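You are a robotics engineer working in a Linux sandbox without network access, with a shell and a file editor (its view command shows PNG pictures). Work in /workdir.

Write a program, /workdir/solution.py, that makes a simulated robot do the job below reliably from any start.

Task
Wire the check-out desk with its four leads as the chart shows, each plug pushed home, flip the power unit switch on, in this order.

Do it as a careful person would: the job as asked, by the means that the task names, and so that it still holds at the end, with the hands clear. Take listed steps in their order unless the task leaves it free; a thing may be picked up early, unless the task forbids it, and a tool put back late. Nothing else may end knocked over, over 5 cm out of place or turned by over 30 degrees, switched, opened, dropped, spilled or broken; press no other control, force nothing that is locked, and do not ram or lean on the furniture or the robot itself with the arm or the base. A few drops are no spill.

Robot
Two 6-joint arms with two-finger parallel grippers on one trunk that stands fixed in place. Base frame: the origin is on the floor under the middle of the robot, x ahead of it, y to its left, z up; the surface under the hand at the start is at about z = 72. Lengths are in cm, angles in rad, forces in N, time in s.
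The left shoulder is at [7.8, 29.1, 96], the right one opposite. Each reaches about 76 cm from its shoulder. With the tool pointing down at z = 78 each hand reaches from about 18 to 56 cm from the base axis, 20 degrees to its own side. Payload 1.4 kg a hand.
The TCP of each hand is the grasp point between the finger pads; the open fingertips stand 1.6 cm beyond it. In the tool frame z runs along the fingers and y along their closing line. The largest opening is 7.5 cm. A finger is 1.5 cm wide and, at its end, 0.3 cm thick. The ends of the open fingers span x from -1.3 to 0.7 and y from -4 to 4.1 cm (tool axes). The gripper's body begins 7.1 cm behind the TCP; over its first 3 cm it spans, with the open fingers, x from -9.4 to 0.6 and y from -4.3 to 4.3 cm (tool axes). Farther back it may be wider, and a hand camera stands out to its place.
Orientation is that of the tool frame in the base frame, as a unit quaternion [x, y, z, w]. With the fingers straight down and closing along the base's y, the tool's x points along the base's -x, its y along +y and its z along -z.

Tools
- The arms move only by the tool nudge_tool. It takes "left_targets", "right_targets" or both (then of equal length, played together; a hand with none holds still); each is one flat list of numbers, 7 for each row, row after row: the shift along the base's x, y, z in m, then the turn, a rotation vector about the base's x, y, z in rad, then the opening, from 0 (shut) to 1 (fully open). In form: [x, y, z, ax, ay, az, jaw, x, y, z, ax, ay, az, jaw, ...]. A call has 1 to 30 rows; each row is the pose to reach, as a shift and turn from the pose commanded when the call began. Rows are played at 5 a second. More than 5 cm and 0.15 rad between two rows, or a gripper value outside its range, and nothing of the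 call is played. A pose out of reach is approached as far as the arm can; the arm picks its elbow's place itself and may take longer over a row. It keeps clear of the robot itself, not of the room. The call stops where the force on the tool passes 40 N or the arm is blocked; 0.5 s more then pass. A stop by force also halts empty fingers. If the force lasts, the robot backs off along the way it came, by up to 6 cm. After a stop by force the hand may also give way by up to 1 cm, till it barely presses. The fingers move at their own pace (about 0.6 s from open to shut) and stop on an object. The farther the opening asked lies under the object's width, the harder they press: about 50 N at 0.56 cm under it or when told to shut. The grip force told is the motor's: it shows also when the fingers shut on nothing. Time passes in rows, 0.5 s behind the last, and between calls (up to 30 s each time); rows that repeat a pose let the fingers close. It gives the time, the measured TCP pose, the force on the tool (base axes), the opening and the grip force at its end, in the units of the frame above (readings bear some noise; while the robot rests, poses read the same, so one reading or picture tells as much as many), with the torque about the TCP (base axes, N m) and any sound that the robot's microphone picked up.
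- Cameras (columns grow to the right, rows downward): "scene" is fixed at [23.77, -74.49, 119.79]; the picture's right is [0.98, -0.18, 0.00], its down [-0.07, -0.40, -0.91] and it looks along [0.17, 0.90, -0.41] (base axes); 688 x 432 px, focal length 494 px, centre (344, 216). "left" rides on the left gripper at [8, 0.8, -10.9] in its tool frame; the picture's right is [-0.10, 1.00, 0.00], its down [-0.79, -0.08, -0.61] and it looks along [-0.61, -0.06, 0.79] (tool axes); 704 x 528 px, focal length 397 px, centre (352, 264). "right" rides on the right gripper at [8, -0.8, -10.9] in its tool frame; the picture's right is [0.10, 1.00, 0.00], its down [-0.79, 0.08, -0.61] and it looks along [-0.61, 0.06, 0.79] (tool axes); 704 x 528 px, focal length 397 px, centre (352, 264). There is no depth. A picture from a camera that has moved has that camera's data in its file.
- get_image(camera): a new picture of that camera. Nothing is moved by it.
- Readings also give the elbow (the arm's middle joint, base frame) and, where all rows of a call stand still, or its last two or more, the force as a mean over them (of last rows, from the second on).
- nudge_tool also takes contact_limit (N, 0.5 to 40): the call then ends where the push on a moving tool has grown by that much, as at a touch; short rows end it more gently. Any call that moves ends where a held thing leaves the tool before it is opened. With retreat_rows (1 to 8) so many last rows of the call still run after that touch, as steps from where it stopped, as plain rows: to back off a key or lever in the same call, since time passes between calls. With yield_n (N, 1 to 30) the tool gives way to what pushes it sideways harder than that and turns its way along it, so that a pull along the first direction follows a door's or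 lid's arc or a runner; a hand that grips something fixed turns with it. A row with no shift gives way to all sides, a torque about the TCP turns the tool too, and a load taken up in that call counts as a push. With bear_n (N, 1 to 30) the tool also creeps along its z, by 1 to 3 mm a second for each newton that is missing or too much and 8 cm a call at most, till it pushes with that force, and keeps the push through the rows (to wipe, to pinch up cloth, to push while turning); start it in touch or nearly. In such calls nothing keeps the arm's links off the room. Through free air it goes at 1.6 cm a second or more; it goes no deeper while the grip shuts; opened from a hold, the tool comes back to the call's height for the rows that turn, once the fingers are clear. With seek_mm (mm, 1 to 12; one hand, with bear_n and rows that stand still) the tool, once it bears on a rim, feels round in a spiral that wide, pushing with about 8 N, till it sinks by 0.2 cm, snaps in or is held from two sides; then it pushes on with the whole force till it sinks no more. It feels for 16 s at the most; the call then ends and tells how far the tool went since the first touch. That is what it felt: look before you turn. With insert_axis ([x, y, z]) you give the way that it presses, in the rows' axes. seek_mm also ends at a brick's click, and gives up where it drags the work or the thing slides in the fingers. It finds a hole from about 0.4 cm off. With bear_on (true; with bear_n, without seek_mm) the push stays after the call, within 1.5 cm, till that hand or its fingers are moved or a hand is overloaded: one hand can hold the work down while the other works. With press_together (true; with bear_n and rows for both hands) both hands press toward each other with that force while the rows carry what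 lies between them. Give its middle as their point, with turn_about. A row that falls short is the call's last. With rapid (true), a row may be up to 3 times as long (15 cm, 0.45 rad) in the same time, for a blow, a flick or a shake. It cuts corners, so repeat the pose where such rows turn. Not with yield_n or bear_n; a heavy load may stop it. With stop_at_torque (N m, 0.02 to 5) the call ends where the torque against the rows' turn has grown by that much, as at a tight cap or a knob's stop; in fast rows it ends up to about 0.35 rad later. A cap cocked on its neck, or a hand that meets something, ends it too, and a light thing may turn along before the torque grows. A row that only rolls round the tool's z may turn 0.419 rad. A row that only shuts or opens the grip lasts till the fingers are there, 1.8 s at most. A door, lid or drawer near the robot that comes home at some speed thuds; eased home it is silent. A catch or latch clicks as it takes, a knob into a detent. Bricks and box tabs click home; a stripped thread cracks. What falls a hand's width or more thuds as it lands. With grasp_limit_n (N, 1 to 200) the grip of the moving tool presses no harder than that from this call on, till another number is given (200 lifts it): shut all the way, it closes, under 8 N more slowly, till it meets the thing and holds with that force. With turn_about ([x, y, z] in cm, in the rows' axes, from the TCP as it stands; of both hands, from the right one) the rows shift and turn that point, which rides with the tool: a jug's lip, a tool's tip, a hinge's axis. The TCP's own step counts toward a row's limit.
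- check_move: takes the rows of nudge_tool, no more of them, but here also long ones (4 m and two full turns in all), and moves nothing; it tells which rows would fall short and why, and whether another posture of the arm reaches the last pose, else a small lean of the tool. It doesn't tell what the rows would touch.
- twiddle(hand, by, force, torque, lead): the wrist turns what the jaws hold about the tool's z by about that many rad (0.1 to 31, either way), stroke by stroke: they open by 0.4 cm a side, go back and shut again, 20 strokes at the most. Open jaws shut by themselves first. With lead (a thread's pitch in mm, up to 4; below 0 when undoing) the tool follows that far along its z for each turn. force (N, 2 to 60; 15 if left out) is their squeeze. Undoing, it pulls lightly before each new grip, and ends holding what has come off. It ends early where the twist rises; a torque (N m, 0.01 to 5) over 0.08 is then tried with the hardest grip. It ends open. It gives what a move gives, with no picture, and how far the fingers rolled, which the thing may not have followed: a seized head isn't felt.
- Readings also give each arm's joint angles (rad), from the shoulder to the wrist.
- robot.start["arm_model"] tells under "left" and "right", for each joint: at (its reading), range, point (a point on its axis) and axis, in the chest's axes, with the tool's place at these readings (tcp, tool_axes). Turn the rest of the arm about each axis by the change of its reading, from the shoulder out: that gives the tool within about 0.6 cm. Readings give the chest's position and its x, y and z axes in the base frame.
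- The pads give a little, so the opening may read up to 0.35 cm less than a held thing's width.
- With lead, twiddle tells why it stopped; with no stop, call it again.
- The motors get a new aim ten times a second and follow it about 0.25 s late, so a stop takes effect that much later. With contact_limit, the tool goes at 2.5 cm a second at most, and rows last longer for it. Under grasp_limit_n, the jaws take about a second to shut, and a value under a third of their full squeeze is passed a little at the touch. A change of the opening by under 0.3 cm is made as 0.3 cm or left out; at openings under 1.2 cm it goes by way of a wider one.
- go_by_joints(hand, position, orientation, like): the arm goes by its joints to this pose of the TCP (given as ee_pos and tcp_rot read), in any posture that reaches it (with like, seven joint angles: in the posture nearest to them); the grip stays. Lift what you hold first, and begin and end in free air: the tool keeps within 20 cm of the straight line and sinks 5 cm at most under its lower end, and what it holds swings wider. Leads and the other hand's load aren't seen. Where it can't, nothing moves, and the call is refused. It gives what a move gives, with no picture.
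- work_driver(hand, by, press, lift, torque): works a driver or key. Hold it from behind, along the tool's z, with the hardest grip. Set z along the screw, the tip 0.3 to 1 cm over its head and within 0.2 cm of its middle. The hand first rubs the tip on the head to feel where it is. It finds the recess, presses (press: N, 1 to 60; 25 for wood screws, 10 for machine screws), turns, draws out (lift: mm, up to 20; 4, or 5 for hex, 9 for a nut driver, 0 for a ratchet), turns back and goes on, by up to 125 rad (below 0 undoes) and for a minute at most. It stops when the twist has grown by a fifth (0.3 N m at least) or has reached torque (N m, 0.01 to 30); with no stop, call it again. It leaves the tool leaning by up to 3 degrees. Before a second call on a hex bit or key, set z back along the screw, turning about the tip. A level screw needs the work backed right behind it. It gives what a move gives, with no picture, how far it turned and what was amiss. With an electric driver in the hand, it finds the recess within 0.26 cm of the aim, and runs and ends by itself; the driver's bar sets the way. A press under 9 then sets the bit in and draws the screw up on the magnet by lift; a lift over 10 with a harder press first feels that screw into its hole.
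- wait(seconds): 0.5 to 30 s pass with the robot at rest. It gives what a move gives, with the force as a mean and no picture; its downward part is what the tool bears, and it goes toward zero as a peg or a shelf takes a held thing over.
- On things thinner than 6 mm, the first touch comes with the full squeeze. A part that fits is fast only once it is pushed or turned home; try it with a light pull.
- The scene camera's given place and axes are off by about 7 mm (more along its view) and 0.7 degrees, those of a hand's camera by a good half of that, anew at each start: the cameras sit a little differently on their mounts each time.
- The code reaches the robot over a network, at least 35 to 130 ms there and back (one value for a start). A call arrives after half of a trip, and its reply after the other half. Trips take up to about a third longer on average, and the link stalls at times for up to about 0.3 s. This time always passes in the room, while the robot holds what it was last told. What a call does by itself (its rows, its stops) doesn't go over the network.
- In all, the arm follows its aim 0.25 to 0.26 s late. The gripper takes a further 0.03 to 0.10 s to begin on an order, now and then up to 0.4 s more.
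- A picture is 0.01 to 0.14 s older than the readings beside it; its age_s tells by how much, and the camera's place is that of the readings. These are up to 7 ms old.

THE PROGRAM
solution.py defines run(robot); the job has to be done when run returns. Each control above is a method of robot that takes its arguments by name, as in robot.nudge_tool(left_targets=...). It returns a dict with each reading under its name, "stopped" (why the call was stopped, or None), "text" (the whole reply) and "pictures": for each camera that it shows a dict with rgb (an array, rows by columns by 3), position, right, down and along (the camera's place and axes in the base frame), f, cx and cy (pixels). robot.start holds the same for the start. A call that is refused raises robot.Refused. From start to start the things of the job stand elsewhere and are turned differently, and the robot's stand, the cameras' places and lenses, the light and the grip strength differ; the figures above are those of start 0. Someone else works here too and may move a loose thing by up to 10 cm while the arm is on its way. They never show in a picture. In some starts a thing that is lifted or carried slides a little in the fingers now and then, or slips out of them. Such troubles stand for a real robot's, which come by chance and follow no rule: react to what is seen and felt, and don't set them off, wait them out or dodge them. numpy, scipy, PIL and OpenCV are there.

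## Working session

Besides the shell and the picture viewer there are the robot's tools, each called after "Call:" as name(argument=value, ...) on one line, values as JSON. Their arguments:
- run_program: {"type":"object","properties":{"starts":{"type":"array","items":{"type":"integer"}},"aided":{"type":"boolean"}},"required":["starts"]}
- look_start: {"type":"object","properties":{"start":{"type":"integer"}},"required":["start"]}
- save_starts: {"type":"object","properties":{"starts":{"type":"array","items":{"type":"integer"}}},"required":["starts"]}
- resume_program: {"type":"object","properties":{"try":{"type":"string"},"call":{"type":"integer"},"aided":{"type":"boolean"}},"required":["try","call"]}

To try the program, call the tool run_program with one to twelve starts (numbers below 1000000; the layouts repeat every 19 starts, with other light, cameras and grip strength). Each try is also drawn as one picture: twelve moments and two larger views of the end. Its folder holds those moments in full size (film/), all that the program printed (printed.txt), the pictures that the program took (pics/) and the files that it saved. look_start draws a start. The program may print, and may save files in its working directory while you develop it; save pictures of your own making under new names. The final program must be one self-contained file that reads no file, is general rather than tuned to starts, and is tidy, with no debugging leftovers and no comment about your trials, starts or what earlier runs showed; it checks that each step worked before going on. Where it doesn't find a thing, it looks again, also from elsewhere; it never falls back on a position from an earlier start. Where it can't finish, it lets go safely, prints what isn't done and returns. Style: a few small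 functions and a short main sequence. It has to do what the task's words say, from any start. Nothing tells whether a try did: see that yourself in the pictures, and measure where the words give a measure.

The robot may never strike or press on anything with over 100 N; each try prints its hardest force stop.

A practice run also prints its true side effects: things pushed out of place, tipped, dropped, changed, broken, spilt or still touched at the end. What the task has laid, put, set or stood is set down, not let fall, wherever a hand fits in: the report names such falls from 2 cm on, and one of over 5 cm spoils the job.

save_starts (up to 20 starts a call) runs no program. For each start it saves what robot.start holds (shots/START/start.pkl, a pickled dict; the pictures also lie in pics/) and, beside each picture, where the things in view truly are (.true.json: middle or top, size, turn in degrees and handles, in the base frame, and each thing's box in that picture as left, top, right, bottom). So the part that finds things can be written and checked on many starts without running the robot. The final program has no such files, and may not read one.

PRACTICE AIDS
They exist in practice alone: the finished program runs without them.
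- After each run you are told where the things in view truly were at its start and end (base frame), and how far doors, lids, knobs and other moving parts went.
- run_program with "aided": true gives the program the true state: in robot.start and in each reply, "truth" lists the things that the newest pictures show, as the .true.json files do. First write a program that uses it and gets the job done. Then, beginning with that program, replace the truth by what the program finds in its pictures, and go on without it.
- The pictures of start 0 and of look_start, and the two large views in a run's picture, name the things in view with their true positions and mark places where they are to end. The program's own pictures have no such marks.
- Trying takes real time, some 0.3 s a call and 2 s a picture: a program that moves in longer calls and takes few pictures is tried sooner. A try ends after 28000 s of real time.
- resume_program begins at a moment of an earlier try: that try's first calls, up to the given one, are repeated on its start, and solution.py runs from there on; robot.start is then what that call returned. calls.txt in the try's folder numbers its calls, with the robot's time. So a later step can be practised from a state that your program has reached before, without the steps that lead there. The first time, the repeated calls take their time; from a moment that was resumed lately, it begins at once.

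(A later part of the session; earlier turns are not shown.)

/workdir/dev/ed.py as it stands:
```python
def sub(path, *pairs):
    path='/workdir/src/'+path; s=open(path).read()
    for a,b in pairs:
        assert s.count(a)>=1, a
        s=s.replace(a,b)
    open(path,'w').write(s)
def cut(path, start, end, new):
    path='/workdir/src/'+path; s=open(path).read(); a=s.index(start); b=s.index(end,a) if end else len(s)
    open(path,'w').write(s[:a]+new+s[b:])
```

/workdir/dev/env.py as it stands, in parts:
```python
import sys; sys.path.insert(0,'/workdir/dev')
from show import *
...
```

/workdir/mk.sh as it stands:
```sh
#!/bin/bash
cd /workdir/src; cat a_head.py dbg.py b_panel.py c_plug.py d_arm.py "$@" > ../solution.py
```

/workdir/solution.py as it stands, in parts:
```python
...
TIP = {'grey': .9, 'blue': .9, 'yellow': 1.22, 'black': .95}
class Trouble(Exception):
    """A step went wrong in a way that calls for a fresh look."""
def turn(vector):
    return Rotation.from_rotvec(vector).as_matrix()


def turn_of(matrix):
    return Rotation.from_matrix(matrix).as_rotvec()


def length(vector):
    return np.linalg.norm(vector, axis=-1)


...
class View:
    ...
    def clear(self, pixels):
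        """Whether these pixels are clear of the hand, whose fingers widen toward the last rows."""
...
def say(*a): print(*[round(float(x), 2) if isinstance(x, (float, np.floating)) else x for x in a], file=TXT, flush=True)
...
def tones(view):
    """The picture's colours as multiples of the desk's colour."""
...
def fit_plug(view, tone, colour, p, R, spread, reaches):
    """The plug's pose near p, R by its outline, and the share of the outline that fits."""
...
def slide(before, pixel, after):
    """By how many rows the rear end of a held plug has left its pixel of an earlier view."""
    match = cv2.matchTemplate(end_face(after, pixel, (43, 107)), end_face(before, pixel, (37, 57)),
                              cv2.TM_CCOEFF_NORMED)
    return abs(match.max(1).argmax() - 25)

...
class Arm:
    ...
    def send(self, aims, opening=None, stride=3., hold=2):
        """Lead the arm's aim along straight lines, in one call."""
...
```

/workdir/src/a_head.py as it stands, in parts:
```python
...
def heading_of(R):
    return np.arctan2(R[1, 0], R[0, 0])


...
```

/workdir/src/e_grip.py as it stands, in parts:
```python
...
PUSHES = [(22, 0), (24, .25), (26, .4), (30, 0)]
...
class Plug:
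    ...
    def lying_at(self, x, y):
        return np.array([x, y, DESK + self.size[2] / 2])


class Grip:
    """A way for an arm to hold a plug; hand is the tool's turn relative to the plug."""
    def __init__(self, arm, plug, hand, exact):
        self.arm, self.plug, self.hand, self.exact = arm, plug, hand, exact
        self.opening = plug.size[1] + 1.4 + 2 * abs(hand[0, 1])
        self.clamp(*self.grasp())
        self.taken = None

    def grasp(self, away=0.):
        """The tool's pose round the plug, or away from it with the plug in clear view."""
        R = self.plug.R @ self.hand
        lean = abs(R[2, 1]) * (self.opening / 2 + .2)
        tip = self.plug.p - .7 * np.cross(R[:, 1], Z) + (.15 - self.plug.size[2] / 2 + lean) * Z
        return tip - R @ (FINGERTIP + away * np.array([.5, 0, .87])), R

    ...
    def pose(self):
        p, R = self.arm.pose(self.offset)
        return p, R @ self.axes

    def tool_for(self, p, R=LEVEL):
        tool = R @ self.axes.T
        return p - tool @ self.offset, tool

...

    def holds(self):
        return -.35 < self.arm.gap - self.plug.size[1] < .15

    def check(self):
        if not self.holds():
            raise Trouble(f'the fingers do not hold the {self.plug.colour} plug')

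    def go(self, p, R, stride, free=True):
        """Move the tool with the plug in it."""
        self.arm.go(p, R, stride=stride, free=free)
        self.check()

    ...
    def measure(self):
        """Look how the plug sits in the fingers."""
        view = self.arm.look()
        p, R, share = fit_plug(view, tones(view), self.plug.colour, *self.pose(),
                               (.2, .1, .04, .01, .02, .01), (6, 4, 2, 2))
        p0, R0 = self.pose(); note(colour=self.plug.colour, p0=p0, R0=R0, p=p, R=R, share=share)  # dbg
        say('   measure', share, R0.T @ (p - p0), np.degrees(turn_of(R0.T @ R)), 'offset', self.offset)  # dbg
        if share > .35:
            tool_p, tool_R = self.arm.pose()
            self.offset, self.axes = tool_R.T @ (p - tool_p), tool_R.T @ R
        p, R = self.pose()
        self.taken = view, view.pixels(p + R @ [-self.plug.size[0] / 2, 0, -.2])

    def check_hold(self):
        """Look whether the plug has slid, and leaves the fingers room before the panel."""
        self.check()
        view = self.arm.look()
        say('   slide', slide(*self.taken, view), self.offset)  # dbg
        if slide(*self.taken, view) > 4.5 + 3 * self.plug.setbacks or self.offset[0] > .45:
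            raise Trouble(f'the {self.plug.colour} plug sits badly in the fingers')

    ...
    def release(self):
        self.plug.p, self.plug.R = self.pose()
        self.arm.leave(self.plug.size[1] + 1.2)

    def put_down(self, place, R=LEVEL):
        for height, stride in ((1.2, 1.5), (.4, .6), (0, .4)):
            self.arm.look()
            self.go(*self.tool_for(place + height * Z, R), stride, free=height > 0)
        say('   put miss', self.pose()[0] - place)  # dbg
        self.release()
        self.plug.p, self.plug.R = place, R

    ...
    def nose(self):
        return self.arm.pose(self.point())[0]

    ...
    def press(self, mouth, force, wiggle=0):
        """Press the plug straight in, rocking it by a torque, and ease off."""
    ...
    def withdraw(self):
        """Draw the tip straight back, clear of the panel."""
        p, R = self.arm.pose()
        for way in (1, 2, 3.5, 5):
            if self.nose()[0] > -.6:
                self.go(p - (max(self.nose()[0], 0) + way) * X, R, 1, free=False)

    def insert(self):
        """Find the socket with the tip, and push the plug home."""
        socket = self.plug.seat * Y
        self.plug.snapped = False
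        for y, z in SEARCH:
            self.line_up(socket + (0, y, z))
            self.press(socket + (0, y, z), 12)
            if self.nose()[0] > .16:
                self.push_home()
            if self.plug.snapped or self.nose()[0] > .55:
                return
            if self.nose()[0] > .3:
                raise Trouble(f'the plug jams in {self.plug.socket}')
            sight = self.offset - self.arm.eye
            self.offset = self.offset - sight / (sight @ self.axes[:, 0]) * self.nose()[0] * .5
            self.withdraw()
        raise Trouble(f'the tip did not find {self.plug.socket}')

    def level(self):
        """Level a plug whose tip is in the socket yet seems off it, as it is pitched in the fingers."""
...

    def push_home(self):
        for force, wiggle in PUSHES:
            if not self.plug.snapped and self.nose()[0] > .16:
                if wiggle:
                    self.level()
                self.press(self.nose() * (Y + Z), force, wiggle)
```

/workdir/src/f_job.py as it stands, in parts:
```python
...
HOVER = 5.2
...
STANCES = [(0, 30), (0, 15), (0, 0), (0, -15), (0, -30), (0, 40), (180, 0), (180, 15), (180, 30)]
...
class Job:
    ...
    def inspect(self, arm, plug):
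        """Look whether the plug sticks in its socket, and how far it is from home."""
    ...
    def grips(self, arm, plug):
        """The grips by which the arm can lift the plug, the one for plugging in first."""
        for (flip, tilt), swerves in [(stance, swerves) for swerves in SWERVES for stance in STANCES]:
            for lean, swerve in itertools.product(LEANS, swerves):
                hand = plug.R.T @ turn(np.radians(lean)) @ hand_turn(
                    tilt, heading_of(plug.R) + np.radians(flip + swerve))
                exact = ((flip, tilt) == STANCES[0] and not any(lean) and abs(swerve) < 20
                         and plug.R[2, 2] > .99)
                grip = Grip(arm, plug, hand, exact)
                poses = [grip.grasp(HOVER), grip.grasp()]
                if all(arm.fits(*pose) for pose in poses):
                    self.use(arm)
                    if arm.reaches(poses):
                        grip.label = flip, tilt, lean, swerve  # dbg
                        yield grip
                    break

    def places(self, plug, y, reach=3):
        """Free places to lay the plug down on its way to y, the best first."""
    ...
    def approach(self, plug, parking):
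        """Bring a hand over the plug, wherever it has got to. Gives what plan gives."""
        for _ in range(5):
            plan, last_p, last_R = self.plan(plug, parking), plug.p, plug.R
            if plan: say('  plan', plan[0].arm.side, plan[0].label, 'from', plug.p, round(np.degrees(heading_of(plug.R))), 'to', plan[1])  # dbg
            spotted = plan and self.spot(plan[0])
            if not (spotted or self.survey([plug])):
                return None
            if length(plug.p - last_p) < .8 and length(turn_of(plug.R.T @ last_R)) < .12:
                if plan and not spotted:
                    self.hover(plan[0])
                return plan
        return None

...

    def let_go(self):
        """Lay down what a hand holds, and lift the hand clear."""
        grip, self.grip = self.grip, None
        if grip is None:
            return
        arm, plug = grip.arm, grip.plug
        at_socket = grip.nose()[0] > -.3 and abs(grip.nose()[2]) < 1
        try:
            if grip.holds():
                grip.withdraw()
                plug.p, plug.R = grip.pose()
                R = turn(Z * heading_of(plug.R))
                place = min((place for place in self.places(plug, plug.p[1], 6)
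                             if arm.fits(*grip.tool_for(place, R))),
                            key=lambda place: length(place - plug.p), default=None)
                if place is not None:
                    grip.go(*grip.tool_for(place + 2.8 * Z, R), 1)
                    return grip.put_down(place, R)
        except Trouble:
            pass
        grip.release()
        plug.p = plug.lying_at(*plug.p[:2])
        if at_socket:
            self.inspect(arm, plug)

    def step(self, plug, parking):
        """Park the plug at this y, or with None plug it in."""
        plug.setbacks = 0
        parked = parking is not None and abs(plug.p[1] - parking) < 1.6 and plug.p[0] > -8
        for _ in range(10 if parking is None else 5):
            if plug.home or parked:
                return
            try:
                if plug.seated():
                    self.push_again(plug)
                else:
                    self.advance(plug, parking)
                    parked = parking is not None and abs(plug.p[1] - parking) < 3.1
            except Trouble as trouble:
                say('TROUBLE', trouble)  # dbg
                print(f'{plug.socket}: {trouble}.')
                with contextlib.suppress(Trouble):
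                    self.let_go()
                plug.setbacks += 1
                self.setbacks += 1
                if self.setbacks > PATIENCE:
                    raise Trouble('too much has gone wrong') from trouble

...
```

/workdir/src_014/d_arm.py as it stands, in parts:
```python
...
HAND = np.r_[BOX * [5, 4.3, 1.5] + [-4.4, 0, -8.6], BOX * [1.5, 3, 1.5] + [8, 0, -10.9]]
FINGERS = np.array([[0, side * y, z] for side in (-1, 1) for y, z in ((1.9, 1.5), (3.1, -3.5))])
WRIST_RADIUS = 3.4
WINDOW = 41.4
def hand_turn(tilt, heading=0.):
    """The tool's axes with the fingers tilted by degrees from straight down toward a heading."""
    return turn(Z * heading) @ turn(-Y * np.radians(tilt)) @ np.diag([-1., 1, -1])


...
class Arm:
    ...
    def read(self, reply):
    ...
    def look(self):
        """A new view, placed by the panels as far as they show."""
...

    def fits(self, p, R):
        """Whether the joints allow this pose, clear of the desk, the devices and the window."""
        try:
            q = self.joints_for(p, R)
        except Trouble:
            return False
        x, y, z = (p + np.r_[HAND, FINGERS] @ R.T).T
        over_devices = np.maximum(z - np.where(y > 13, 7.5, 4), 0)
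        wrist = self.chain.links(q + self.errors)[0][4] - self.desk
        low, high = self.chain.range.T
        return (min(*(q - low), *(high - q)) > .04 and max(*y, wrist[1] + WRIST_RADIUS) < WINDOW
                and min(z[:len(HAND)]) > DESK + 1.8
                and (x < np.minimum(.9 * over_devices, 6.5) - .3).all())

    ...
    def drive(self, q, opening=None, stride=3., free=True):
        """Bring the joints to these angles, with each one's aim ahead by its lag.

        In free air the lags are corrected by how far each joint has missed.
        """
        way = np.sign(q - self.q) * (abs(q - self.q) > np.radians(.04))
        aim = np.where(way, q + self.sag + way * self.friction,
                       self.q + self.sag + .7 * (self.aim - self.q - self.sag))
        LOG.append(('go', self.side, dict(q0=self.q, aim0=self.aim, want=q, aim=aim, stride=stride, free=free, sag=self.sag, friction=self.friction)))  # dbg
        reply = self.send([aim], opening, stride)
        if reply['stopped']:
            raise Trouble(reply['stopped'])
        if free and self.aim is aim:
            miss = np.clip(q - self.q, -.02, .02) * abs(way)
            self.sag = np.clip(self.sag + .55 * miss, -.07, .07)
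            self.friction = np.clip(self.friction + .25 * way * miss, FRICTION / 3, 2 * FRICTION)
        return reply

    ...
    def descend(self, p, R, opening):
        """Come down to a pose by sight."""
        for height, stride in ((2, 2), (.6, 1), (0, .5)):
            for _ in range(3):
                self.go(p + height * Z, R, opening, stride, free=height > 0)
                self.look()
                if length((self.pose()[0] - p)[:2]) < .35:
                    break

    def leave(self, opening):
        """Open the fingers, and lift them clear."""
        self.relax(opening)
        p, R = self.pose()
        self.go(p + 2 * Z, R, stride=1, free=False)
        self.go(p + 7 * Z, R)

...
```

```bash
cd /workdir && cat > /tmp/e6.py <<'EOF'
import sys; sys.path.insert(0,'/workdir/dev')
from ed import *
sub('d_arm.py',
('''FINGERS = np.array([[0, side * y, z] for side in (-1, 1) for y, z in ((1.9, 1.5), (3.1, -3.5))])
''',''),
('''    def fits(self, p, R):
''','''    def fits(self, p, R, opening=3.2):
'''),
('''        x, y, z = (p + np.r_[HAND, FINGERS] @ R.T).T
''','''        fingers = [[0, side * (opening / 2 + out), z] for side in (-1, 1)
                   for out, z in ((.3, 1.5), (1.5, -3.5))]
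        x, y, z = (p + np.r_[HAND, fingers] @ R.T).T
'''),
('''        if free and self.aim is aim:
''','''        if free and self.aim is aim and abs(q - self.q)[:3].max() < .035:
'''),
('''                self.look()
                if length((self.pose()[0] - p)[:2]) < .35:
                    break
''','''                self.look()
                miss = self.pose()[0] - p - height * Z
                if miss[2] > 1.2:
                    raise Trouble('the fingers have come down on something')
                if length(miss[:2]) < .35:
                    break
'''))
sub('e_grip.py',
('''        self.taken = None
''','''        self.taken, self.share = None, 0
'''),
('''        p, R, share = fit_plug(view, tones(view), self.plug.colour, *self.pose(),
                               (.2, .1, .04, .01, .02, .01), (6, 4, 2, 2))
''','''        p, R, self.share = fit_plug(view, tones(view), self.plug.colour, *self.pose(),
                                    (.2, .1, .04, .01, .02, .01), (6, 4, 2, 2))
        share = self.share  # dbg
'''),
('''        if share > .35:
            tool_p''','''        if self.share > .35:
            tool_p'''),
('''        """Look whether the plug has slid, and leaves the fingers room before the panel."""
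''','''        """Look whether the plug sits as it was measured, with the fingers clear of its front."""
'''),
('''        if slide(*self.taken, view) > 4.5 + 3 * self.plug.setbacks or self.offset[0] > .45:
''','''        leeway = self.plug.setbacks
        if (slide(*self.taken, view) > 4 + 3 * leeway or self.share < .15 - .1 * leeway
                or self.offset[0] > .45):
'''),
('''            if self.nose()[0] > .16:
                self.push_home()
''','''            self.push_home()
'''),
('''            if not self.plug.snapped and self.nose()[0] > .16:
''','''            depth, _, height = self.nose()
            if not self.plug.snapped and depth > .16 and abs(height + .06) < .3:
'''))
sub('f_job.py',
('''                hand = plug.R.T @ turn(np.radians(lean)) @ hand_turn(
                    tilt, heading_of(plug.R) + np.radians(flip + swerve))
                exact = ((flip, tilt) == STANCES[0] and not any(lean) and abs(swerve) < 20
                         and plug.R[2, 2] > .99)
''','''                hand = turn(plug.R.T @ np.radians(lean)) @ hand_turn(tilt, np.radians(flip + swerve))
                exact = (flip, tilt) == STANCES[0] and not any(lean) and abs(swerve) < 20
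'''),
('''                poses = [grip.grasp(HOVER), grip.grasp()]
                if all(arm.fits(*pose) for pose in poses):
''','''                poses = (p, R), (low, _) = grip.grasp(HOVER), grip.grasp()
                if all(arm.fits(at, R, grip.opening) for at in (p + .7 * X, low)):
'''),
('''            if length(plug.p - last_p) < .8 and length(turn_of(plug.R.T @ last_R)) < .12:
''','''            if length(plug.p - last_p) < .8 and all(abs(turn_of(plug.R.T @ last_R)) < (.25, .25, .12)):
'''))
cut('f_job.py','    def let_go(','    def step(','''    def lay_aside(self, grip):
        """Put a held plug down at the nearest free place."""
        plug = grip.plug
        grip.withdraw()
        p, R = grip.pose()
        R = turn(Z * heading_of(R))
        for place in sorted(self.places(plug, p[1], 6), key=lambda place: length(place - p)):
            if grip.arm.fits(*grip.tool_for(place, R)):
                grip.go(*grip.tool_for(place + 2.8 * Z, R), 1)
                return grip.put_down(place, R)
        raise Trouble('there is no free place')

    def let_go(self):
        """Lay down what a hand holds, and lift the hand clear."""
        grip, self.grip = self.grip, None
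        if grip is None or grip.taken is None:
            if self.busy and self.busy.pose()[0][2] < 4:
                self.busy.leave(grip.opening if grip else self.busy.opening)
            return
        depth, _, height = grip.nose()
        with contextlib.suppress(Trouble):
            grip.check()
            return self.lay_aside(grip)
        grip.release()
        grip.plug.p = grip.plug.lying_at(*grip.plug.p[:2])
        if depth > -.3 and abs(height) < 1:
            self.inspect(grip.arm, grip.plug)

''')
sub('e_grip.py',('''    def holds(self):
        return -.35 < self.arm.gap - self.plug.size[1] < .15

    def check(self):
        if not self.holds():
''','''    def check(self):
        if not -.35 < self.arm.gap - self.plug.size[1] < .15:
'''),
('''        self.plug.p, self.plug.R = self.pose()
        self.arm.leave(''','''        p, R = self.pose()
        self.plug.p, self.plug.R = p, turn(Z * heading_of(R))
        self.arm.leave('''))
EOF
python3 /tmp/e6.py && ./mk.sh e_grip.py f_job.py && python3 -c "import ast;ast.parse(open('solution.py').read())"; grep -n "holds()" solution.py; cat dev/cover.py | head -60
```

```text
import sys,pickle,numpy as np
src=''.join(open(f'/workdir/src/{f}.py').read() for f in('a_head','dbg','b_panel','c_plug','d_arm','e_grip','f_job')).replace("open('log.txt', 'w')","open('/dev/null','w')")
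exec(src)
class Rb: pass
rb=Rb(); rb.start=pickle.load(open('/workdir/shots/0/start.pkl','rb'))
Arm.reaches=lambda s,poses: all(s.fits(*p) and (p[0]-p[1][:,2]*0+s.desk)[0]>20 for p in poses)
Job.survey=lambda s,c:None
Job.use=lambda s,a:None
job=Job(rb)
for a in job.arms: a.desk=np.array([44.2,10,75])
plug=job.plugs['POWER DC OUT']
for o in job.plugs.values(): o.p=o.seat
for y in map(float,sys.argv[1:]):
  print('y',y)
  for x in (-1.5,-2.5,-3.5,-5,-8,-14):
    s=''
    for h in range(-165,181,15):
        plug.p=plug.lying_at(x,y); plug.R=turn(Z*np.radians(h))
        if x+abs(np.cos(np.radians(h)))*2.5+abs(np.sin(np.radians(h)))*.7>0: s+=' '; continue
        try: r=job.plan(plug,None)
        except Trouble: r=None
        s+='#' if r is None else 'S' if r[1] is plug.seat else '.'
    print('%6.1f'%x,s)
```

```bash
cd /workdir && sed -i 's/for o in job.plugs.values(): o.p=o.seat/for o in job.plugs.values(): o.p=o.lying_at(-40,0)/' dev/cover.py; nproc; for y in 0 15 34 -14 -38; do (timeout 500 python3 dev/cover.py $y > /tmp/cov_$y.txt 2>&1 &) ; done; sleep 120; cat /tmp/cov_*.txt
```

```text
2
```

```bash
sleep 200; cat /tmp/cov_*.txt; pgrep -f cover.py | wc -l
```

```text
y -14.0
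  -1.5     ##.         .##     
  -2.5   .....SS  S  SS.....   
  -3.5 ......SSSSSSSSSSSS......
  -5.0 ......SSSSSSSSSSSSS.....
  -8.0 ......SSSSSSSSSSSSSS....
 -14.0 .......SSSSSSSSSSSSSSS..
y -38.0
  -1.5     ##.         .##     
  -2.5   .....SS  S  SS.....   
  -3.5 .....SSSSSSSSSSSSS......
  -5.0 ....SSSSSSSSSSSSSSS.....
  -8.0 ....SSSSSSSSSSSSSSS.....
 -14.0 ....SSSSSSSSSSSSSSS.....
y 0.0
  -1.5     ##.         .##     
  -2.5   .......  S  SS.....   
  -3.5 ........SSSSSSSSSS......
  -5.0 ........SSSSSSSSSSS.....
  -8.0 ........SSSSSSSSSSSS....
 -14.0 ........SSSSSSSSSSSSSS..
4
```

```bash
cd /workdir && cat /tmp/cov_15.txt /tmp/cov_34.txt; grep -A17 '^TUG' runs/014_start22/log.txt | grep -v '^ look' | sed 's/array(\[0., 0., 0.\])/0/; s/; the commanded pose.*//; s/  */ /g' | cut -c1-150 | head -30; grep -A40 '^TUG' runs/014_start22/log.txt | grep -E '^TUG|spot \[' | sed 's/  */ /g'| cut -c1-110
```

```text
TUG [-3.89 2.89 -2.33] [-4.5 0. 0. ] 0.98 [-8.25 -1.92] -105; 0.99 [-9.25 -4.42] -120; 0.95 [-6.25 1.25] -150; 0.83 [-10.92 -6.08] -150;
 tug at [-8.25 -1.92 -2.7 ] 0
l 754.6 at [-8.17 -1.22 2.84] e [ 0.46 -0.72 0.01 -0.53 -0.56 1.1 ] F [ 3.6 -1.7 -1.5] gap 2.82 
l 756.1 at [-8.12 -1.25 0.64] e [ 0.45 1.81 -0.05 -0.51 -0.78 -0.28] F [1.6 1.1 1.1] gap 2.82 
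l 757.7 at [-8.04 -1.27 -0.63] e [ 0.23 2.05 -0.19 -0.44 -0.81 -0.27] F [ 0.2 -0.3 1.6] gap 2.82 
l 759.2 at [-8.09 -1.41 -1.21] e [ 0.13 2.22 -0.9 -0.5 -0.76 -0.32] F [-2.1 1. 2.7] gap 2.82 
l 760.8 at [-7.99 -1.41 -1.16] e [ 0.49 0.58 -0.38 0.06 0.2 0.61] F [ 3.8 -0.8 1.2] gap 0.19 
l 762.4 at [-8.26 -1.31 -0.62] e [ 0.2 -0.93 -1.19 0.7 -0.65 -0.32] F [ 0.3 0.6 -2.4] gap 0.19 
l 763.9 at [-9.89 -1.21 -0.36] e [ 0.76 -0.79 0.08 0.01 0.52 0.89] F [ 5.9 -2.1 -3.1] gap 0.19 
l 765.5 at [-12.19 -1.32 -0.38] e [ 0.71 -0.83 0.02 0.13 -0.97 0.85] F [ 5.4 -1.3 -2.2] gap 0.19 
l 767.1 at [-12.61 -1.4 -1.18] e [ 0.3 1.75 -0.33 0.14 -1.04 -0.37] F [1.1 1.1 3.4] gap 0.19 
l 768.4 at [-12.54 -1.43 -1.18] e [ 0.33 0.64 -0.46 0.06 0.01 0.4 ] F [ 1.9 0.2 -0.4] gap 2.82 
l 770.2 at [-12.34 -1.46 0.97] e [ 0.46 -0.26 -1.29 1.16 0.13 0.46] F [ 1.1 -0.7 -2.9] gap 2.82 
l 771.6 at [-12.48 -1.29 6.14] e [ 0.51 0.29 -1.61 0.77 0.49 0.71] F [-0.9 0.6 -2.3] gap 2.82 
--
TUG [-3.69 2.31 -1.76] [-4.5 0. 0. ] 0.98 [-9.58 -4.25] -120; 0.97 [-8.42 -1.75] -120; 0.99 [-5.92 0.92] -150;
 tug at [-9.58 -4.25 -2.7 ] 20
l 873.0 at [-9.2 -4.37 3.86] e [-0.09 -0.06 0.9 0.19 0.07 0.1 ] F [-4. 3.9 -0.6] gap 2.82 
l 874.5 at [-9.66 -3.84 0.5 ] e [-0.16 0.14 1.41 -0.68 -0.93 -1.41] F [-1.4 2. 1.6] gap 2.82 
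l 876.1 at [-9.2 -4.28 -0.25] e [-0.17 0.55 1.79 -0.67 -1.23 -1.08] F [-0.7 0.2 2. ] gap 2.82 
l 877.5 at [-9.48 -4.27 -0.58] e [-0.23 0.42 2. -0.81 -1.27 -0.97] F [-0.5 -0.5 2.2] gap 2.82 
l 879.1 at [-9.58 -4.16 -1.09] e [-0.23 0.54 2.12 -1.26 -1.39 -1.03] F [ 0.5 -0.1 3.8] gap 2.82 
l 880.7 at [-9.43 -4.28 -1.09] e [ 0.07 -0.37 1.42 0.18 -0.54 -0.38] F [-0.1 1.4 0.7] gap 0.16 
l 882.1 at [-9.78 -3.95 -1. ] e [-0.12 -2.18 0.81 0.5 -1.31 -0.47] F [ 0.2 -1.2 -2.5] gap 0.16 
l 883.7 at [-11.76 -4.26 -0.84] e [ 0.09 -2.23 2.41 -0.5 -1.24 -0.54] F [ 5.6 -3.9 -2.1] gap 0.16 
l 885.3 at [-13.77 -4.29 -0.64] e [ 0.24 -2. 2.48 -0.39 -1.34 -0.65] F [ 4.8 -4. -3.2] gap 0.16 
l 886.5 at [-13.77 -4.29 -0.75] e [ 0.24 -1.24 2.45 -0.88 -1.35 -1.26] F [ 4.4 -3. -0.5] gap 0.16 
l 887.8 at [-13.79 -4.23 -0.76] e [-0.08 -0.33 1.32 -0.26 -0.81 -0.42] F [-1.3 2.3 0.7] gap 2.78 
--
TUG [-4.33 -3.17 -2.38] [-4.5 0. 0. ] 0.63 [-7.08 1.42] -105; 0.69 [-5.92 3.75] -120; 0.82 [-5.42 -1.75] -45; 0.64 [-3.58 -3.25] -45; 0.76 [ -8.75 -12
TUG [-3.89 2.89 -2.33] [-4.5 0. 0. ] 0.98 [-8.25 -1.92] -105; 0.99 [-9.25 -4.42] -120; 0.95 [-6.25 1.25] -150;
 spot [-8.39 2.89 -2.36] 1.77 [-9.94 4.85] 74;
 spot [-9.94 4.85 -1.93] 1.65 [-9.78 5.1 ] 76;
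 spot [-9.78 5.1 -2.35] 1.53 [-9.85 4.91] 75;
TUG [-3.69 2.31 -1.76] [-4.5 0. 0. ] 0.98 [-9.58 -4.25] -120; 0.97 [-8.42 -1.75] -120; 0.99 [-5.92 0.92] -150;
 spot [-8.19 2.31 -2.36]
 spot [-8.19 2.31 -2.36]
 spot [-8.19 2.31 -2.36] 1.92 [-4.84 1.61] 30;
 spot [-4.84 1.61 -2.34] 1.89 [-5.35 1.41] 28;
TUG [-4.33 -3.17 -2.38] [-4.5 0. 0. ] 0.63 [-7.08 1.42] -105; 0.69 [-5.92 3.75] -120; 0.82 [-5.42 -1.75] -45; 
 spot [-8.83 -3.17 -2.37] 1.95 [-7.15 -2.12] -41;
 spot [-7.15 -2.12 -2.36] 1.80 [-7.16 -2.23] -41;
```

Call:
run_program(starts=[41,19,20,21,23,24,26,27,28,29])

```text
start 41: the program ran to its end; ended at 842 s after 870 calls; force stops 0; side effects: none; picture: runs/015_start41/film.png
truly, at the start (base frame, cm): grey lead middle [31.0, -12.1, 72.3]; grey plug middle [43.5, 5.4, 72.6], turned -88.0 degrees; grey plug middle [44.5, -28.6, 72.6], turned -88.0 degrees; blue lead middle [22.8, 28.7, 72.4]; blue plug middle [33.3, 35.0, 72.6], turned -106.0 degrees; blue plug middle [29.0, 17.6, 72.6], turned -107.0 degrees; yellow lead middle [31.4, -13.9, 72.4]; yellow plug middle [33.9, -1.6, 72.8], turned -56.0 degrees; yellow plug middle [43.6, -16.8, 72.7], turned -57.0 degrees; black lead middle [25.3, 32.2, 72.3]; black plug middle [42.1, 45.3, 72.6], turned -102.0 degrees; black plug middle [33.3, 12.0, 72.6], turned -109.0 degrees; power unit switch middle [53.5, -27.5, 78.3], turned to -14.0 degrees (shut -14.0, open 14.0)
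truly, at the end (base frame, cm): grey lead middle [38.0, 22.9, 73.0]; grey plug middle [47.8, 12.8, 75.0], turned -89.0 degrees; blue lead middle [39.6, 22.9, 73.9]; blue plug middle [47.8, 18.4, 75.0], turned -89.0 degrees; yellow lead middle [39.8, -1.8, 74.1]; yellow plug middle [48.0, 1.6, 75.0], turned -90.0 degrees; yellow plug middle [48.0, -10.2, 75.0], turned -90.0 degrees; black lead middle [40.4, -2.7, 73.7]; black plug middle [47.9, 7.2, 75.0], turned -89.0 degrees; black plug middle [47.9, -27.4, 75.0], turned -92.0 degrees; power unit switch middle [53.5, -27.5, 78.3], turned to 14.0 degrees (shut -14.0, open 14.0); return carton middle [21.7, -51.5, 73.8], turned -90.0 degrees
truly, parts that move: power unit switch turns from -14 (shut) to 14 (open) degrees: -14 at the start, -14 to 14 on the way, 14 at the end
TERMINAL SCAN: the fingers have come down on something.
The desk is wired and switched on.

start 19: the program ran to its end; ended at 714 s after 715 calls; force stops 0; side effects: none; picture: runs/015_start19/film.png
truly, at the start (base frame, cm): grey lead middle [27.1, -11.0, 72.2]; grey plug middle [37.8, 7.6, 72.6], turned -83.0 degrees; grey plug middle [42.1, -26.1, 72.6], turned -83.0 degrees; blue lead middle [35.5, 21.9, 72.3]; blue plug middle [42.9, 32.1, 72.6], turned -83.0 degrees; blue plug middle [45.1, 13.7, 72.6], turned -83.0 degrees; yellow lead middle [30.4, -14.8, 72.3]; yellow plug middle [35.5, -3.3, 72.7], turned -70.0 degrees; yellow plug middle [41.7, -20.3, 72.7], turned -70.0 degrees; black lead middle [27.4, 31.6, 72.2]; black plug middle [44.1, 45.3, 72.6], turned -104.0 degrees; black plug middle [36.0, 11.8, 72.6], turned -104.0 degrees; power unit switch middle [53.5, -27.5, 78.3], turned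 to -14.0 degrees (shut -14.0, open 14.0)
truly, at the end (base frame, cm): grey lead middle [34.5, 28.4, 72.9]; grey plug middle [47.8, 12.8, 74.9], turned -90.0 degrees; blue lead middle [38.8, 25.1, 73.4]; blue plug middle [47.8, 31.8, 74.9], turned -90.0 degrees; blue plug middle [47.8, 18.4, 75.0], turned -90.0 degrees; yellow lead middle [38.8, -4.3, 73.4]; yellow plug middle [48.0, 1.6, 75.0], turned -90.0 degrees; yellow plug middle [48.0, -10.2, 75.0], turned -90.0 degrees; black lead middle [34.8, -9.5, 73.0]; black plug middle [47.9, 7.2, 75.0], turned -90.0 degrees; black plug middle [47.9, -27.5, 75.0], turned -90.0 degrees; power unit switch middle [53.5, -27.5, 78.3], turned to 14.0 degrees (shut -14.0, open 14.0); return carton middle [21.7, -51.5, 73.8], turned -90.0 degrees
truly, parts that move: power unit switch turns from -14 (shut) to 14 (open) degrees: -14 at the start, -14 to 14 on the way, 14 at the end
The desk is wired and switched on.

start 20: the program ran to its end; ended at 819 s after 830 calls; force stops 0; side effects: none; picture: runs/015_start20/film.png
truly, at the start (base frame, cm): grey lead middle [21.4, -10.6, 72.2]; grey plug middle [32.9, 7.4, 72.6], turned -85.0 degrees; grey plug middle [35.8, -26.5, 72.6], turned -85.0 degrees; blue lead middle [30.0, 36.0, 72.3]; blue plug middle [38.6, 45.1, 72.6], turned -91.0 degrees; blue plug middle [38.4, 26.6, 72.6], turned -91.0 degrees; yellow lead middle [25.6, -13.2, 72.3]; yellow plug middle [31.3, -2.1, 72.7], turned -73.0 degrees; yellow plug middle [36.7, -19.2, 72.7], turned -73.0 degrees; black lead middle [17.6, 28.0, 72.2]; black plug middle [33.2, 13.1, 72.6], turned -81.0 degrees; power unit switch middle [48.5, -22.5, 78.3], turned to -14.0 degrees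 (shut -14.0, open 14.0)
truly, at the end (base frame, cm): grey lead middle [29.7, 32.9, 72.9]; grey plug middle [42.8, 49.5, 75.0], turned -90.0 degrees; grey plug middle [42.8, 17.8, 74.9], turned -90.0 degrees; blue lead middle [33.8, 30.1, 73.4]; blue plug middle [42.8, 36.8, 75.0], turned -90.0 degrees; blue plug middle [42.8, 23.4, 75.0], turned -90.0 degrees; yellow lead middle [33.8, 0.7, 73.4]; yellow plug middle [43.0, 6.6, 75.0], turned -90.0 degrees; yellow plug middle [43.0, -5.2, 75.0], turned -90.0 degrees; black lead middle [30.1, -3.6, 72.9]; black plug middle [42.9, 12.2, 75.0], turned -90.0 degrees; black plug middle [42.9, -22.5, 75.0], turned -90.0 degrees; power unit switch middle [48.5, -22.5, 78.3], turned to 14.0 degrees (shut -14.0, open 14.0); return carton middle [16.7, -46.5, 73.8], turned -90.0 degrees
truly, parts that move: power unit switch turns from -14 (shut) to 14 (open) degrees: -14 at the start, -14 to 14 on the way, 14 at the end
The desk is wired and switched on.

start 21: the program ran to its end; ended at 704 s after 677 calls; force stops 0; side effects: none; picture: runs/015_start21/film.png
truly, at the start (base frame, cm): grey lead middle [18.7, -14.4, 72.2]; grey plug middle [30.6, 3.4, 72.6], turned -86.0 degrees; grey plug middle [32.8, -30.5, 72.6], turned -86.0 degrees; blue lead middle [27.5, 23.2, 72.3]; blue plug middle [34.6, 33.5, 72.6], turned -82.0 degrees; blue plug middle [37.1, 15.2, 72.6], turned -82.0 degrees; yellow lead middle [29.4, -14.0, 72.3]; yellow plug middle [36.8, -3.9, 72.7], turned -82.0 degrees; yellow plug middle [39.3, -21.8, 72.7], turned -82.0 degrees; black lead middle [19.5, 29.3, 72.2]; black plug middle [34.5, 44.9, 72.6], turned -97.0 degrees; black plug middle [30.5, 10.6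, 72.6], turned -97.0 degrees; power unit switch middle [48.5, -27.5, 78.3], turned to -14.0 degrees (shut -14.0, open 14.0)
truly, at the end (base frame, cm): grey lead middle [29.6, 28.0, 72.9]; grey plug middle [42.8, 44.5, 75.0], turned -90.0 degrees; grey plug middle [42.8, 12.8, 74.9], turned -90.0 degrees; blue lead middle [33.8, 25.1, 73.4]; blue plug middle [42.8, 31.8, 75.0], turned -90.0 degrees; blue plug middle [42.8, 18.4, 74.9], turned -90.0 degrees; yellow lead middle [33.8, -4.3, 73.4]; yellow plug middle [43.1, 1.6, 75.0], turned -90.0 degrees; yellow plug middle [43.0, -10.2, 75.0], turned -90.0 degrees; black lead middle [30.0, -9.0, 72.9]; black plug middle [42.9, 7.2, 75.0], turned -90.0 degrees; black plug middle [42.9, -27.5, 75.0], turned -90.0 degrees; power unit switch middle [48.5, -27.5, 78.3], turned to 14.0 degrees (shut -14.0, open 14.0); return carton middle [16.7, -51.5, 73.8], turned -90.0 degrees
truly, parts that move: power unit switch turns from -14 (shut) to 14 (open) degrees: -14 at the start, -14 to 14 on the way, 14 at the end
The desk is wired and switched on.

start 23: the program ran to its end; ended at 779 s after 747 calls; force stops 0; side effects: none; picture: runs/015_start23/film.png
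truly, at the start (base frame, cm): grey lead middle [24.2, -1.6, 72.2]; grey plug middle [40.0, 12.8, 72.6], turned -100.0 degrees; grey plug middle [33.9, -20.7, 72.6], turned -100.0 degrees; blue lead middle [31.7, 38.3, 72.3]; blue plug middle [41.5, 46.2, 72.6], turned -99.0 degrees; blue plug middle [38.6, 27.9, 72.6], turned -99.0 degrees; yellow lead middle [33.8, -6.4, 72.3]; yellow plug middle [40.7, 4.0, 72.7], turned -79.0 degrees; yellow plug middle [44.0, -13.6, 72.7], turned -79.0 degrees; black lead middle [27.1, 38.3, 72.2]; black plug middle [43.3, 52.6, 72.6], turned -101.0 degrees; black plug middle [36.4, 18.8, 72.6], turned -101.0 degrees; power unit switch middle [53.5, -22.5, 78.3], turned to -14.0 degrees (shut -14.0, open 14.0)
truly, at the end (base frame, cm): grey lead middle [34.6, 33.0, 73.0]; grey plug middle [47.8, 49.5, 75.0], turned -90.0 degrees; grey plug middle [47.9, 17.8, 75.0], turned -90.0 degrees; blue lead middle [38.8, 30.1, 73.4]; blue plug middle [47.8, 36.8, 75.0], turned -90.0 degrees; blue plug middle [47.8, 23.4, 75.0], turned -90.0 degrees; yellow lead middle [38.8, 0.7, 73.4]; yellow plug middle [48.0, 6.6, 75.0], turned -90.0 degrees; yellow plug middle [48.0, -5.2, 75.0], turned -90.0 degrees; black lead middle [34.9, -4.1, 72.9]; black plug middle [47.9, 12.2, 74.9], turned -90.0 degrees; black plug middle [47.9, -22.5, 75.0], turned -90.0 degrees; power unit switch middle [53.5, -22.5, 78.3], turned to 14.0 degrees (shut -14.0, open 14.0); return carton middle [21.7, -46.5, 73.8], turned -90.0 degrees
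truly, parts that move: power unit switch turns from -14 (shut) to 14 (open) degrees: -14 at the start, -14 to 14 on the way, 14 at the end
The desk is wired and switched on.

start 24: the program ran to its end; ended at 770 s after 749 calls; force stops 0; side effects: none; picture: runs/015_start24/film.png
truly, at the start (base frame, cm): grey lead middle [32.1, -13.6, 72.2]; grey plug middle [44.9, 3.5, 72.6], turned -90.0 degrees; grey plug middle [45.1, -30.5, 72.6], turned -90.0 degrees; blue lead middle [31.3, 20.1, 72.3]; blue plug middle [36.1, 31.7, 72.6], turned -70.0 degrees; blue plug middle [42.6, 14.4, 72.6], turned -70.0 degrees; yellow lead middle [30.3, -16.5, 72.6]; yellow plug middle [39.8, -8.5, 72.7], turned -95.0 degrees; yellow plug middle [38.2, -26.0, 72.7], turned -94.0 degrees; black lead middle [20.9, 24.4, 71.3]; black plug middle [32.5, 42.6, 72.6], turned -86.0 degrees; black plug middle [35.1, 8.2, 72.6], turned -86.0 degrees; power unit switch middle [53.5, -27.5, 78.3], turned to -14.0 degrees (shut -14.0, open 14.0)
truly, at the end (base frame, cm): grey lead middle [34.5, 28.4, 72.9]; grey plug middle [47.8, 44.5, 75.0], turned -90.0 degrees; grey plug middle [47.8, 12.8, 75.0], turned -90.0 degrees; blue lead middle [38.8, 25.1, 73.4]; blue plug middle [47.8, 31.8, 74.9], turned -90.0 degrees; blue plug middle [47.8, 18.4, 75.0], turned -90.0 degrees; yellow lead middle [38.8, -4.3, 73.3]; yellow plug middle [48.0, 1.6, 75.0], turned -90.0 degrees; yellow plug middle [48.0, -10.2, 75.0], turned -90.0 degrees; black lead middle [34.9, -9.5, 72.9]; black plug middle [47.9, 7.2, 75.0], turned -90.0 degrees; black plug middle [47.9, -27.5, 75.0], turned -90.0 degrees; power unit switch middle [53.5, -27.5, 78.3], turned to 14.0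 degrees (shut -14.0, open 14.0); return carton middle [21.7, -51.5, 73.8], turned -90.0 degrees
truly, parts that move: power unit switch turns from -14 (shut) to 14 (open) degrees: -14 at the start, -14 to 14 on the way, 14 at the end
The desk is wired and switched on.

start 26: the program ran to its end; ended at 902 s after 850 calls; force stops 0; side effects: none; picture: runs/015_start26/film.png
truly, at the start (base frame, cm): grey lead middle [25.1, -10.5, 72.2]; grey plug middle [40.9, 4.0, 72.6], turned -100.0 degrees; grey plug middle [34.9, -29.5, 72.6], turned -100.0 degrees; blue lead middle [23.9, 21.2, 72.3]; blue plug middle [28.8, 32.8, 72.6], turned -70.0 degrees; blue plug middle [35.0, 15.4, 72.6], turned -70.0 degrees; yellow lead middle [28.5, -8.4, 72.3]; yellow plug middle [38.0, -0.3, 72.7], turned -96.0 degrees; yellow plug middle [36.2, -18.2, 72.7], turned -96.0 degrees; black lead middle [23.9, 30.7, 72.2]; black plug middle [41.0, 43.9, 72.6], turned -105.0 degrees; black plug middle [32.0, 10.6, 72.6], turned -105.0 degrees; power unit switch middle [53.5, -27.5, 78.3], turned to -14.0 degrees (shut -14.0, open 14.0)
truly, at the end (base frame, cm): grey lead middle [34.5, 28.4, 72.9]; grey plug middle [47.8, 44.5, 75.0], turned -90.0 degrees; grey plug middle [47.8, 12.8, 74.9], turned -90.0 degrees; blue lead middle [38.8, 25.1, 73.4]; blue plug middle [47.8, 31.8, 75.0], turned -90.0 degrees; blue plug middle [47.8, 18.4, 75.0], turned -90.0 degrees; yellow lead middle [38.8, -4.3, 73.4]; yellow plug middle [48.0, 1.6, 75.0], turned -90.0 degrees; yellow plug middle [48.0, -10.2, 75.0], turned -90.0 degrees; black lead middle [34.9, -9.6, 73.0]; black plug middle [47.9, 7.2, 75.0], turned -90.0 degrees; black plug middle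 [47.9, -27.5, 75.0], turned -90.0 degrees; power unit switch middle [53.5, -27.5, 78.3], turned to 14.0 degrees (shut -14.0, open 14.0); return carton middle [21.7, -51.5, 73.8], turned -90.0 degrees
truly, parts that move: power unit switch turns from -14 (shut) to 14 (open) degrees: -14 at the start, -14 to 14 on the way, 14 at the end
The desk is wired and switched on.

start 27: the program ran to its end; ended at 729 s after 702 calls; force stops 0; side effects: none; picture: runs/015_start27/film.png
truly, at the start (base frame, cm): grey lead middle [27.0, -14.6, 72.2]; grey plug middle [39.0, 3.2, 72.6], turned -87.0 degrees; grey plug middle [41.0, -30.8, 72.6], turned -87.0 degrees; blue lead middle [29.6, 25.9, 72.3]; blue plug middle [36.9, 36.1, 72.6], turned -83.0 degrees; blue plug middle [39.2, 17.7, 72.6], turned -83.0 degrees; yellow lead middle [32.4, -14.9, 72.3]; yellow plug middle [38.2, -3.8, 72.7], turned -74.0 degrees; yellow plug middle [43.4, -21.1, 72.7], turned -73.0 degrees; black lead middle [28.3, 25.2, 72.2]; black plug middle [40.4, 43.1, 72.6], turned -87.0 degrees; black plug middle [42.3, 8.7, 72.6], turned -87.0 degrees; power unit switch middle [53.5, -27.5, 78.3], turned to -14.0 degrees (shut -14.0, open 14.0)
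truly, at the end (base frame, cm): grey lead middle [34.6, 27.9, 72.9]; grey plug middle [47.8, 12.8, 75.0], turned -90.0 degrees; blue lead middle [38.8, 25.1, 73.4]; blue plug middle [47.8, 31.8, 74.9], turned -90.0 degrees; blue plug middle [47.8, 18.4, 75.0], turned -90.0 degrees; yellow lead middle [38.8, -4.3, 73.3]; yellow plug middle [48.0, 1.6, 74.9], turned -91.0 degrees; yellow plug middle [48.0, -10.2, 75.0], turned -90.0 degrees; black lead middle [35.0, -9.1, 72.9]; black plug middle [47.9, 7.2, 75.0], turned -90.0 degrees; black plug middle [47.9, -27.5, 75.0], turned -90.0 degrees; power unit switch middle [53.5, -27.5, 78.3], turned to 14.0 degrees (shut -14.0, open 14.0); return carton middle [21.7, -51.5, 73.8], turned -90.0 degrees
truly, parts that move: power unit switch turns from -14 (shut) to 14 (open) degrees: -14 at the start, -14 to 14 on the way, 14 at the end
The desk is wired and switched on.

start 28: the program ran to its end; ended at 731 s after 734 calls; force stops 0; side effects: none; picture: runs/015_start28/film.png
truly, at the start (base frame, cm): grey lead middle [28.1, -12.3, 72.2]; grey plug middle [44.1, 1.9, 72.6], turned -101.0 degrees; grey plug middle [37.6, -31.4, 72.6], turned -101.0 degrees; blue lead middle [34.6, 27.2, 72.3]; blue plug middle [43.3, 36.2, 72.6], turned -91.0 degrees; blue plug middle [42.8, 17.7, 72.6], turned -91.0 degrees; yellow lead middle [28.3, -14.5, 72.3]; yellow plug middle [37.6, -6.2, 72.7], turned -94.0 degrees; yellow plug middle [36.3, -24.1, 72.7], turned -94.0 degrees; black lead middle [28.3, 31.6, 72.2]; black plug middle [41.9, 48.5, 72.6], turned -92.0 degrees; black plug middle [40.8, 14.0, 72.6], turned -92.0 degrees; power unit switch middle [53.5, -27.5, 78.3], turned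 to -14.0 degrees (shut -14.0, open 14.0)
truly, at the end (base frame, cm): grey lead middle [34.5, 28.2, 72.9]; grey plug middle [47.8, 44.5, 74.9], turned -90.0 degrees; grey plug middle [47.8, 12.8, 75.0], turned -90.0 degrees; blue lead middle [38.8, 25.1, 73.4]; blue plug middle [47.8, 31.8, 75.0], turned -90.0 degrees; blue plug middle [47.8, 18.4, 74.9], turned -90.0 degrees; yellow lead middle [38.8, -4.3, 73.4]; yellow plug middle [48.0, 1.6, 75.0], turned -90.0 degrees; yellow plug middle [48.0, -10.2, 75.0], turned -90.0 degrees; black lead middle [34.9, -9.5, 72.9]; black plug middle [47.9, 7.2, 75.0], turned -90.0 degrees; black plug middle [47.9, -27.5, 74.9], turned -90.0 degrees; power unit switch middle [53.5, -27.5, 78.3], turned to 14.0 degrees (shut -14.0, open 14.0); return carton middle [21.7, -51.5, 73.8], turned -90.0 degrees
truly, parts that move: power unit switch turns from -14 (shut) to 14 (open) degrees: -14 at the start, -14 to 14 on the way, 14 at the end
The desk is wired and switched on.

start 29: the program ran to its end; ended at 750 s after 699 calls; force stops 0; side effects: none; picture: runs/015_start29/film.png
truly, at the start (base frame, cm): grey lead middle [28.6, -12.3, 72.2]; grey plug middle [44.0, 2.6, 72.6], turned -99.0 degrees; grey plug middle [38.9, -31.0, 72.6], turned -99.0 degrees; blue lead middle [34.7, 29.5, 72.3]; blue plug middle [42.5, 39.3, 72.6], turned -86.0 degrees; blue plug middle [43.8, 20.8, 72.6], turned -86.0 degrees; yellow lead middle [34.1, -17.8, 72.3]; yellow plug middle [41.3, -7.6, 72.7], turned -81.0 degrees; yellow plug middle [44.1, -25.4, 72.7], turned -81.0 degrees; black lead middle [19.6, 23.4, 70.7]; black plug middle [31.4, 41.3, 72.6], turned -87.0 degrees; black plug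 middle [33.1, 6.8, 72.6], turned -87.0 degrees; power unit switch middle [53.5, -27.5, 78.3], turned to -14.0 degrees (shut -14.0, open 14.0)
truly, at the end (base frame, cm): grey lead middle [34.7, 28.0, 72.9]; grey plug middle [47.8, 44.5, 75.0], turned -90.0 degrees; grey plug middle [47.8, 12.8, 75.0], turned -90.0 degrees; blue lead middle [38.8, 25.1, 73.4]; blue plug middle [47.8, 31.8, 75.0], turned -90.0 degrees; blue plug middle [47.8, 18.4, 75.0], turned -90.0 degrees; yellow lead middle [38.8, -4.3, 73.4]; yellow plug middle [48.0, 1.6, 75.0], turned -90.0 degrees; yellow plug middle [48.0, -10.2, 75.0], turned -90.0 degrees; black lead middle [35.0, -8.9, 73.0]; black plug middle [47.9, 7.2, 75.0], turned -90.0 degrees; black plug middle [47.9, -27.5, 75.0], turned -90.0 degrees; power unit switch middle [53.5, -27.5, 78.3], turned to 14.0 degrees (shut -14.0, open 14.0); return carton middle [21.7, -51.5, 73.8], turned -90.0 degrees
truly, parts that move: power unit switch turns from -14 (shut) to 14 (open) degrees: -14 at the start, -14 to 14 on the way, 14 at the end
The desk is wired and switched on.
```

```bash
cd /workdir; cp -r src src_015; python3 dev/sum.py 015 500 | cut -c1-560
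```

```text
== 015_start19 | snaps 8 surveys 2 | The desk is wired and switched on.
== 015_start20 | snaps 8 surveys 2 | The desk is wired and switched on.
   POWER DC OUT -14.3 :: #206 measure 0.34 [0.17 -0.04 -0. ] [-0.07 0.69 0.3 ] 
   POWER DC OUT None :: #261 measure 0.33 [0.19 0.04 0.01] [-0.05 0.34 -0.31] 
== 015_start21 | snaps 8 surveys 2 | The desk is wired and switched on.
   DC IN 15 :: #117 measure 0.27 [0.07 -0.1 -0.02] [-0.07 0.49 -0.28] 
== 015_start23 | snaps 8 surveys 2 | The desk is wired and switched on.
   SCAN None :: #199 pressed 12 [-0.08 0.27 -0.15] [0.1 1.3 -0.2]
   POWER DC OUT None :: #240 measure 0.31 [0. 0.03 0.02] [-0.23 -0.24 -0.2 ] 
== 015_start24 | snaps 8 surveys 2 | The desk is wired and switched on.
== 015_start26 | snaps 8 surveys 2 | The desk is wired and switched on.
   NET None :: #93 pressed 12 [0.05 0.23 -0.45] [0.8 1.5 -0.1]
   DC IN None :: #242 pressed 12 [0.14 0.23 -0.31] [0.5 1.2 -0. ]
== 015_start27 | snaps 8 surveys 2 | The desk is wired and switched on.
   NET None :: #92 pressed 24 [1.32 -0.01 -0.07] [0.4 -0.5 -0.4] snap
   POWER DC OUT -14.3 :: #175 measure 0.34 [0.04 -0.01 0.01] [0.3 0.59 0.13] 
== 015_start28 | snaps 8 surveys 2 | The desk is wired and switched on.
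   POWER DC OUT 3.4 :: #57 measure 0.42 [0.26 -0.02 -0. ] [-0.15 0.42 0.1 ] 
   SCANNER USB None :: #174 pressed 12 [-0. -0.24 -0.44] [-0.6 1.7 -0. ]
== 015_start29 | snaps 8 surveys 2 | The desk is wired and switched on.
== 015_start41 | snaps 8 surveys 2 | The desk is wired and switched on.
   PRINT None :: #38 pressed 12 [0.19 0.1 -0.24] [-0.3 0.6 0. ]
   SCANNER USB None :: #161 measure 0.74 [0.5 -0.14 0.06] [0.04 0.33 0.1 ] 
   SCAN None :: #204 TROUBLE the fingers have come down on something | #210 measure 0.63 [-0.22 -0.05 -0.01] [-0.1 1.05 0.22] 
   DC IN None :: #241 measure 0.59 [0.31 -0.12 0.03] [0.2 -1.43 -1.27] 
```

```bash
cd /workdir && cat runs/015*/log.txt runs/014*/log.txt runs/013*/log.txt | grep '^   inspect' | sed 's/\[/ /; s/\]/ /' | awk '{n=NF; s=$(n-3); x=$(n-2); k=$2" "$3; if(s>.35){c[k]++; sx[k]+=x; if(!(k in mn)||x<mn[k])mn[k]=x; if(!(k in ms)||s<ms[k])ms[k]=s}} END{for(k in c) print k,c[k],sx[k]/c[k],"min x",mn[k],"min share",ms[k]}'
cat > /tmp/e7.py <<'EOF'
import sys; sys.path.insert(0,'/workdir/dev')
from ed import *
cut('e_grip.py','    def push_home(',None,'''    def push_home(self):
        """Push a plug whose tip has entered, ever harder, until it snaps in or is at its full depth."""
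        for force, wiggle in PUSHES:
            depth, _, height = self.nose()
            if self.plug.snapped or depth < .16 or abs(height + .06) > .3:
                return
            if wiggle:
                self.level()
            self.press(self.nose() * (Y + Z), force, wiggle)
        self.plug.snapped |= bool(self.nose()[0] > TIP[self.plug.colour] - .05)
''')
EOF
python3 /tmp/e7.py
cat > src/z_faults.py <<'EOF'

# development only: make plugs slip out, and make remembered places wrong
import random
RNG = random.Random(int(time.time()))
LEFT = dict(slip=4, move=4)
_go, _approach = Grip.go, Job.approach
def go(self, p, R, stride, free=True):
    if LEFT['slip'] and sys._getframe(1).f_code.co_name == 'carry' and RNG.random() < .08:
        LEFT['slip'] -= 1; say('TROUBLE INJECT slip at', self.pose()[0])
        self.arm.send([self.arm.aim], 3.4, hold=5); self.arm.send([self.arm.aim], 0, hold=4)
    _go(self, p, R, stride, free)
def approach(self, plug, parking):
    if LEFT['move'] and RNG.random() < .25:
        LEFT['move'] -= 1; a = RNG.uniform(0, 6.28); q = plug.p + 9 * np.array([np.cos(a), np.sin(a), 0])
        q[0] = np.clip(q[0], -18, -4); q[1] = np.clip(q[1], -40, 36)
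        say('TROUBLE INJECT move', plug.p, q); plug.p = q
    return _approach(self, plug, parking)
Grip.go, Job.approach = go, approach
EOF
./mk.sh e_grip.py f_job.py z_faults.py && python3 -c "import ast;ast.parse(open('solution.py').read())"
```

```text
TERMINAL NET 56 -0.025 min x -0.12 min share 0.7
PRINTER USB 56 -0.0714286 min x -0.18 min share 0.89
POWER DC 56 -0.00517857 min x -0.07 min share 0.59
TERMINAL DC 52 -0.0138462 min x -0.07 min share 0.51
TERMINAL SCAN 51 -0.0564706 min x -0.23 min share 0.58
ROUTER LAN 56 0.0223214 min x -0.05 min share 0.8
TERMINAL PRINT 56 -0.0830357 min x -0.15 min share 0.94
SCANNER USB 55 -0.0349091 min x -0.17 min share 0.42
```

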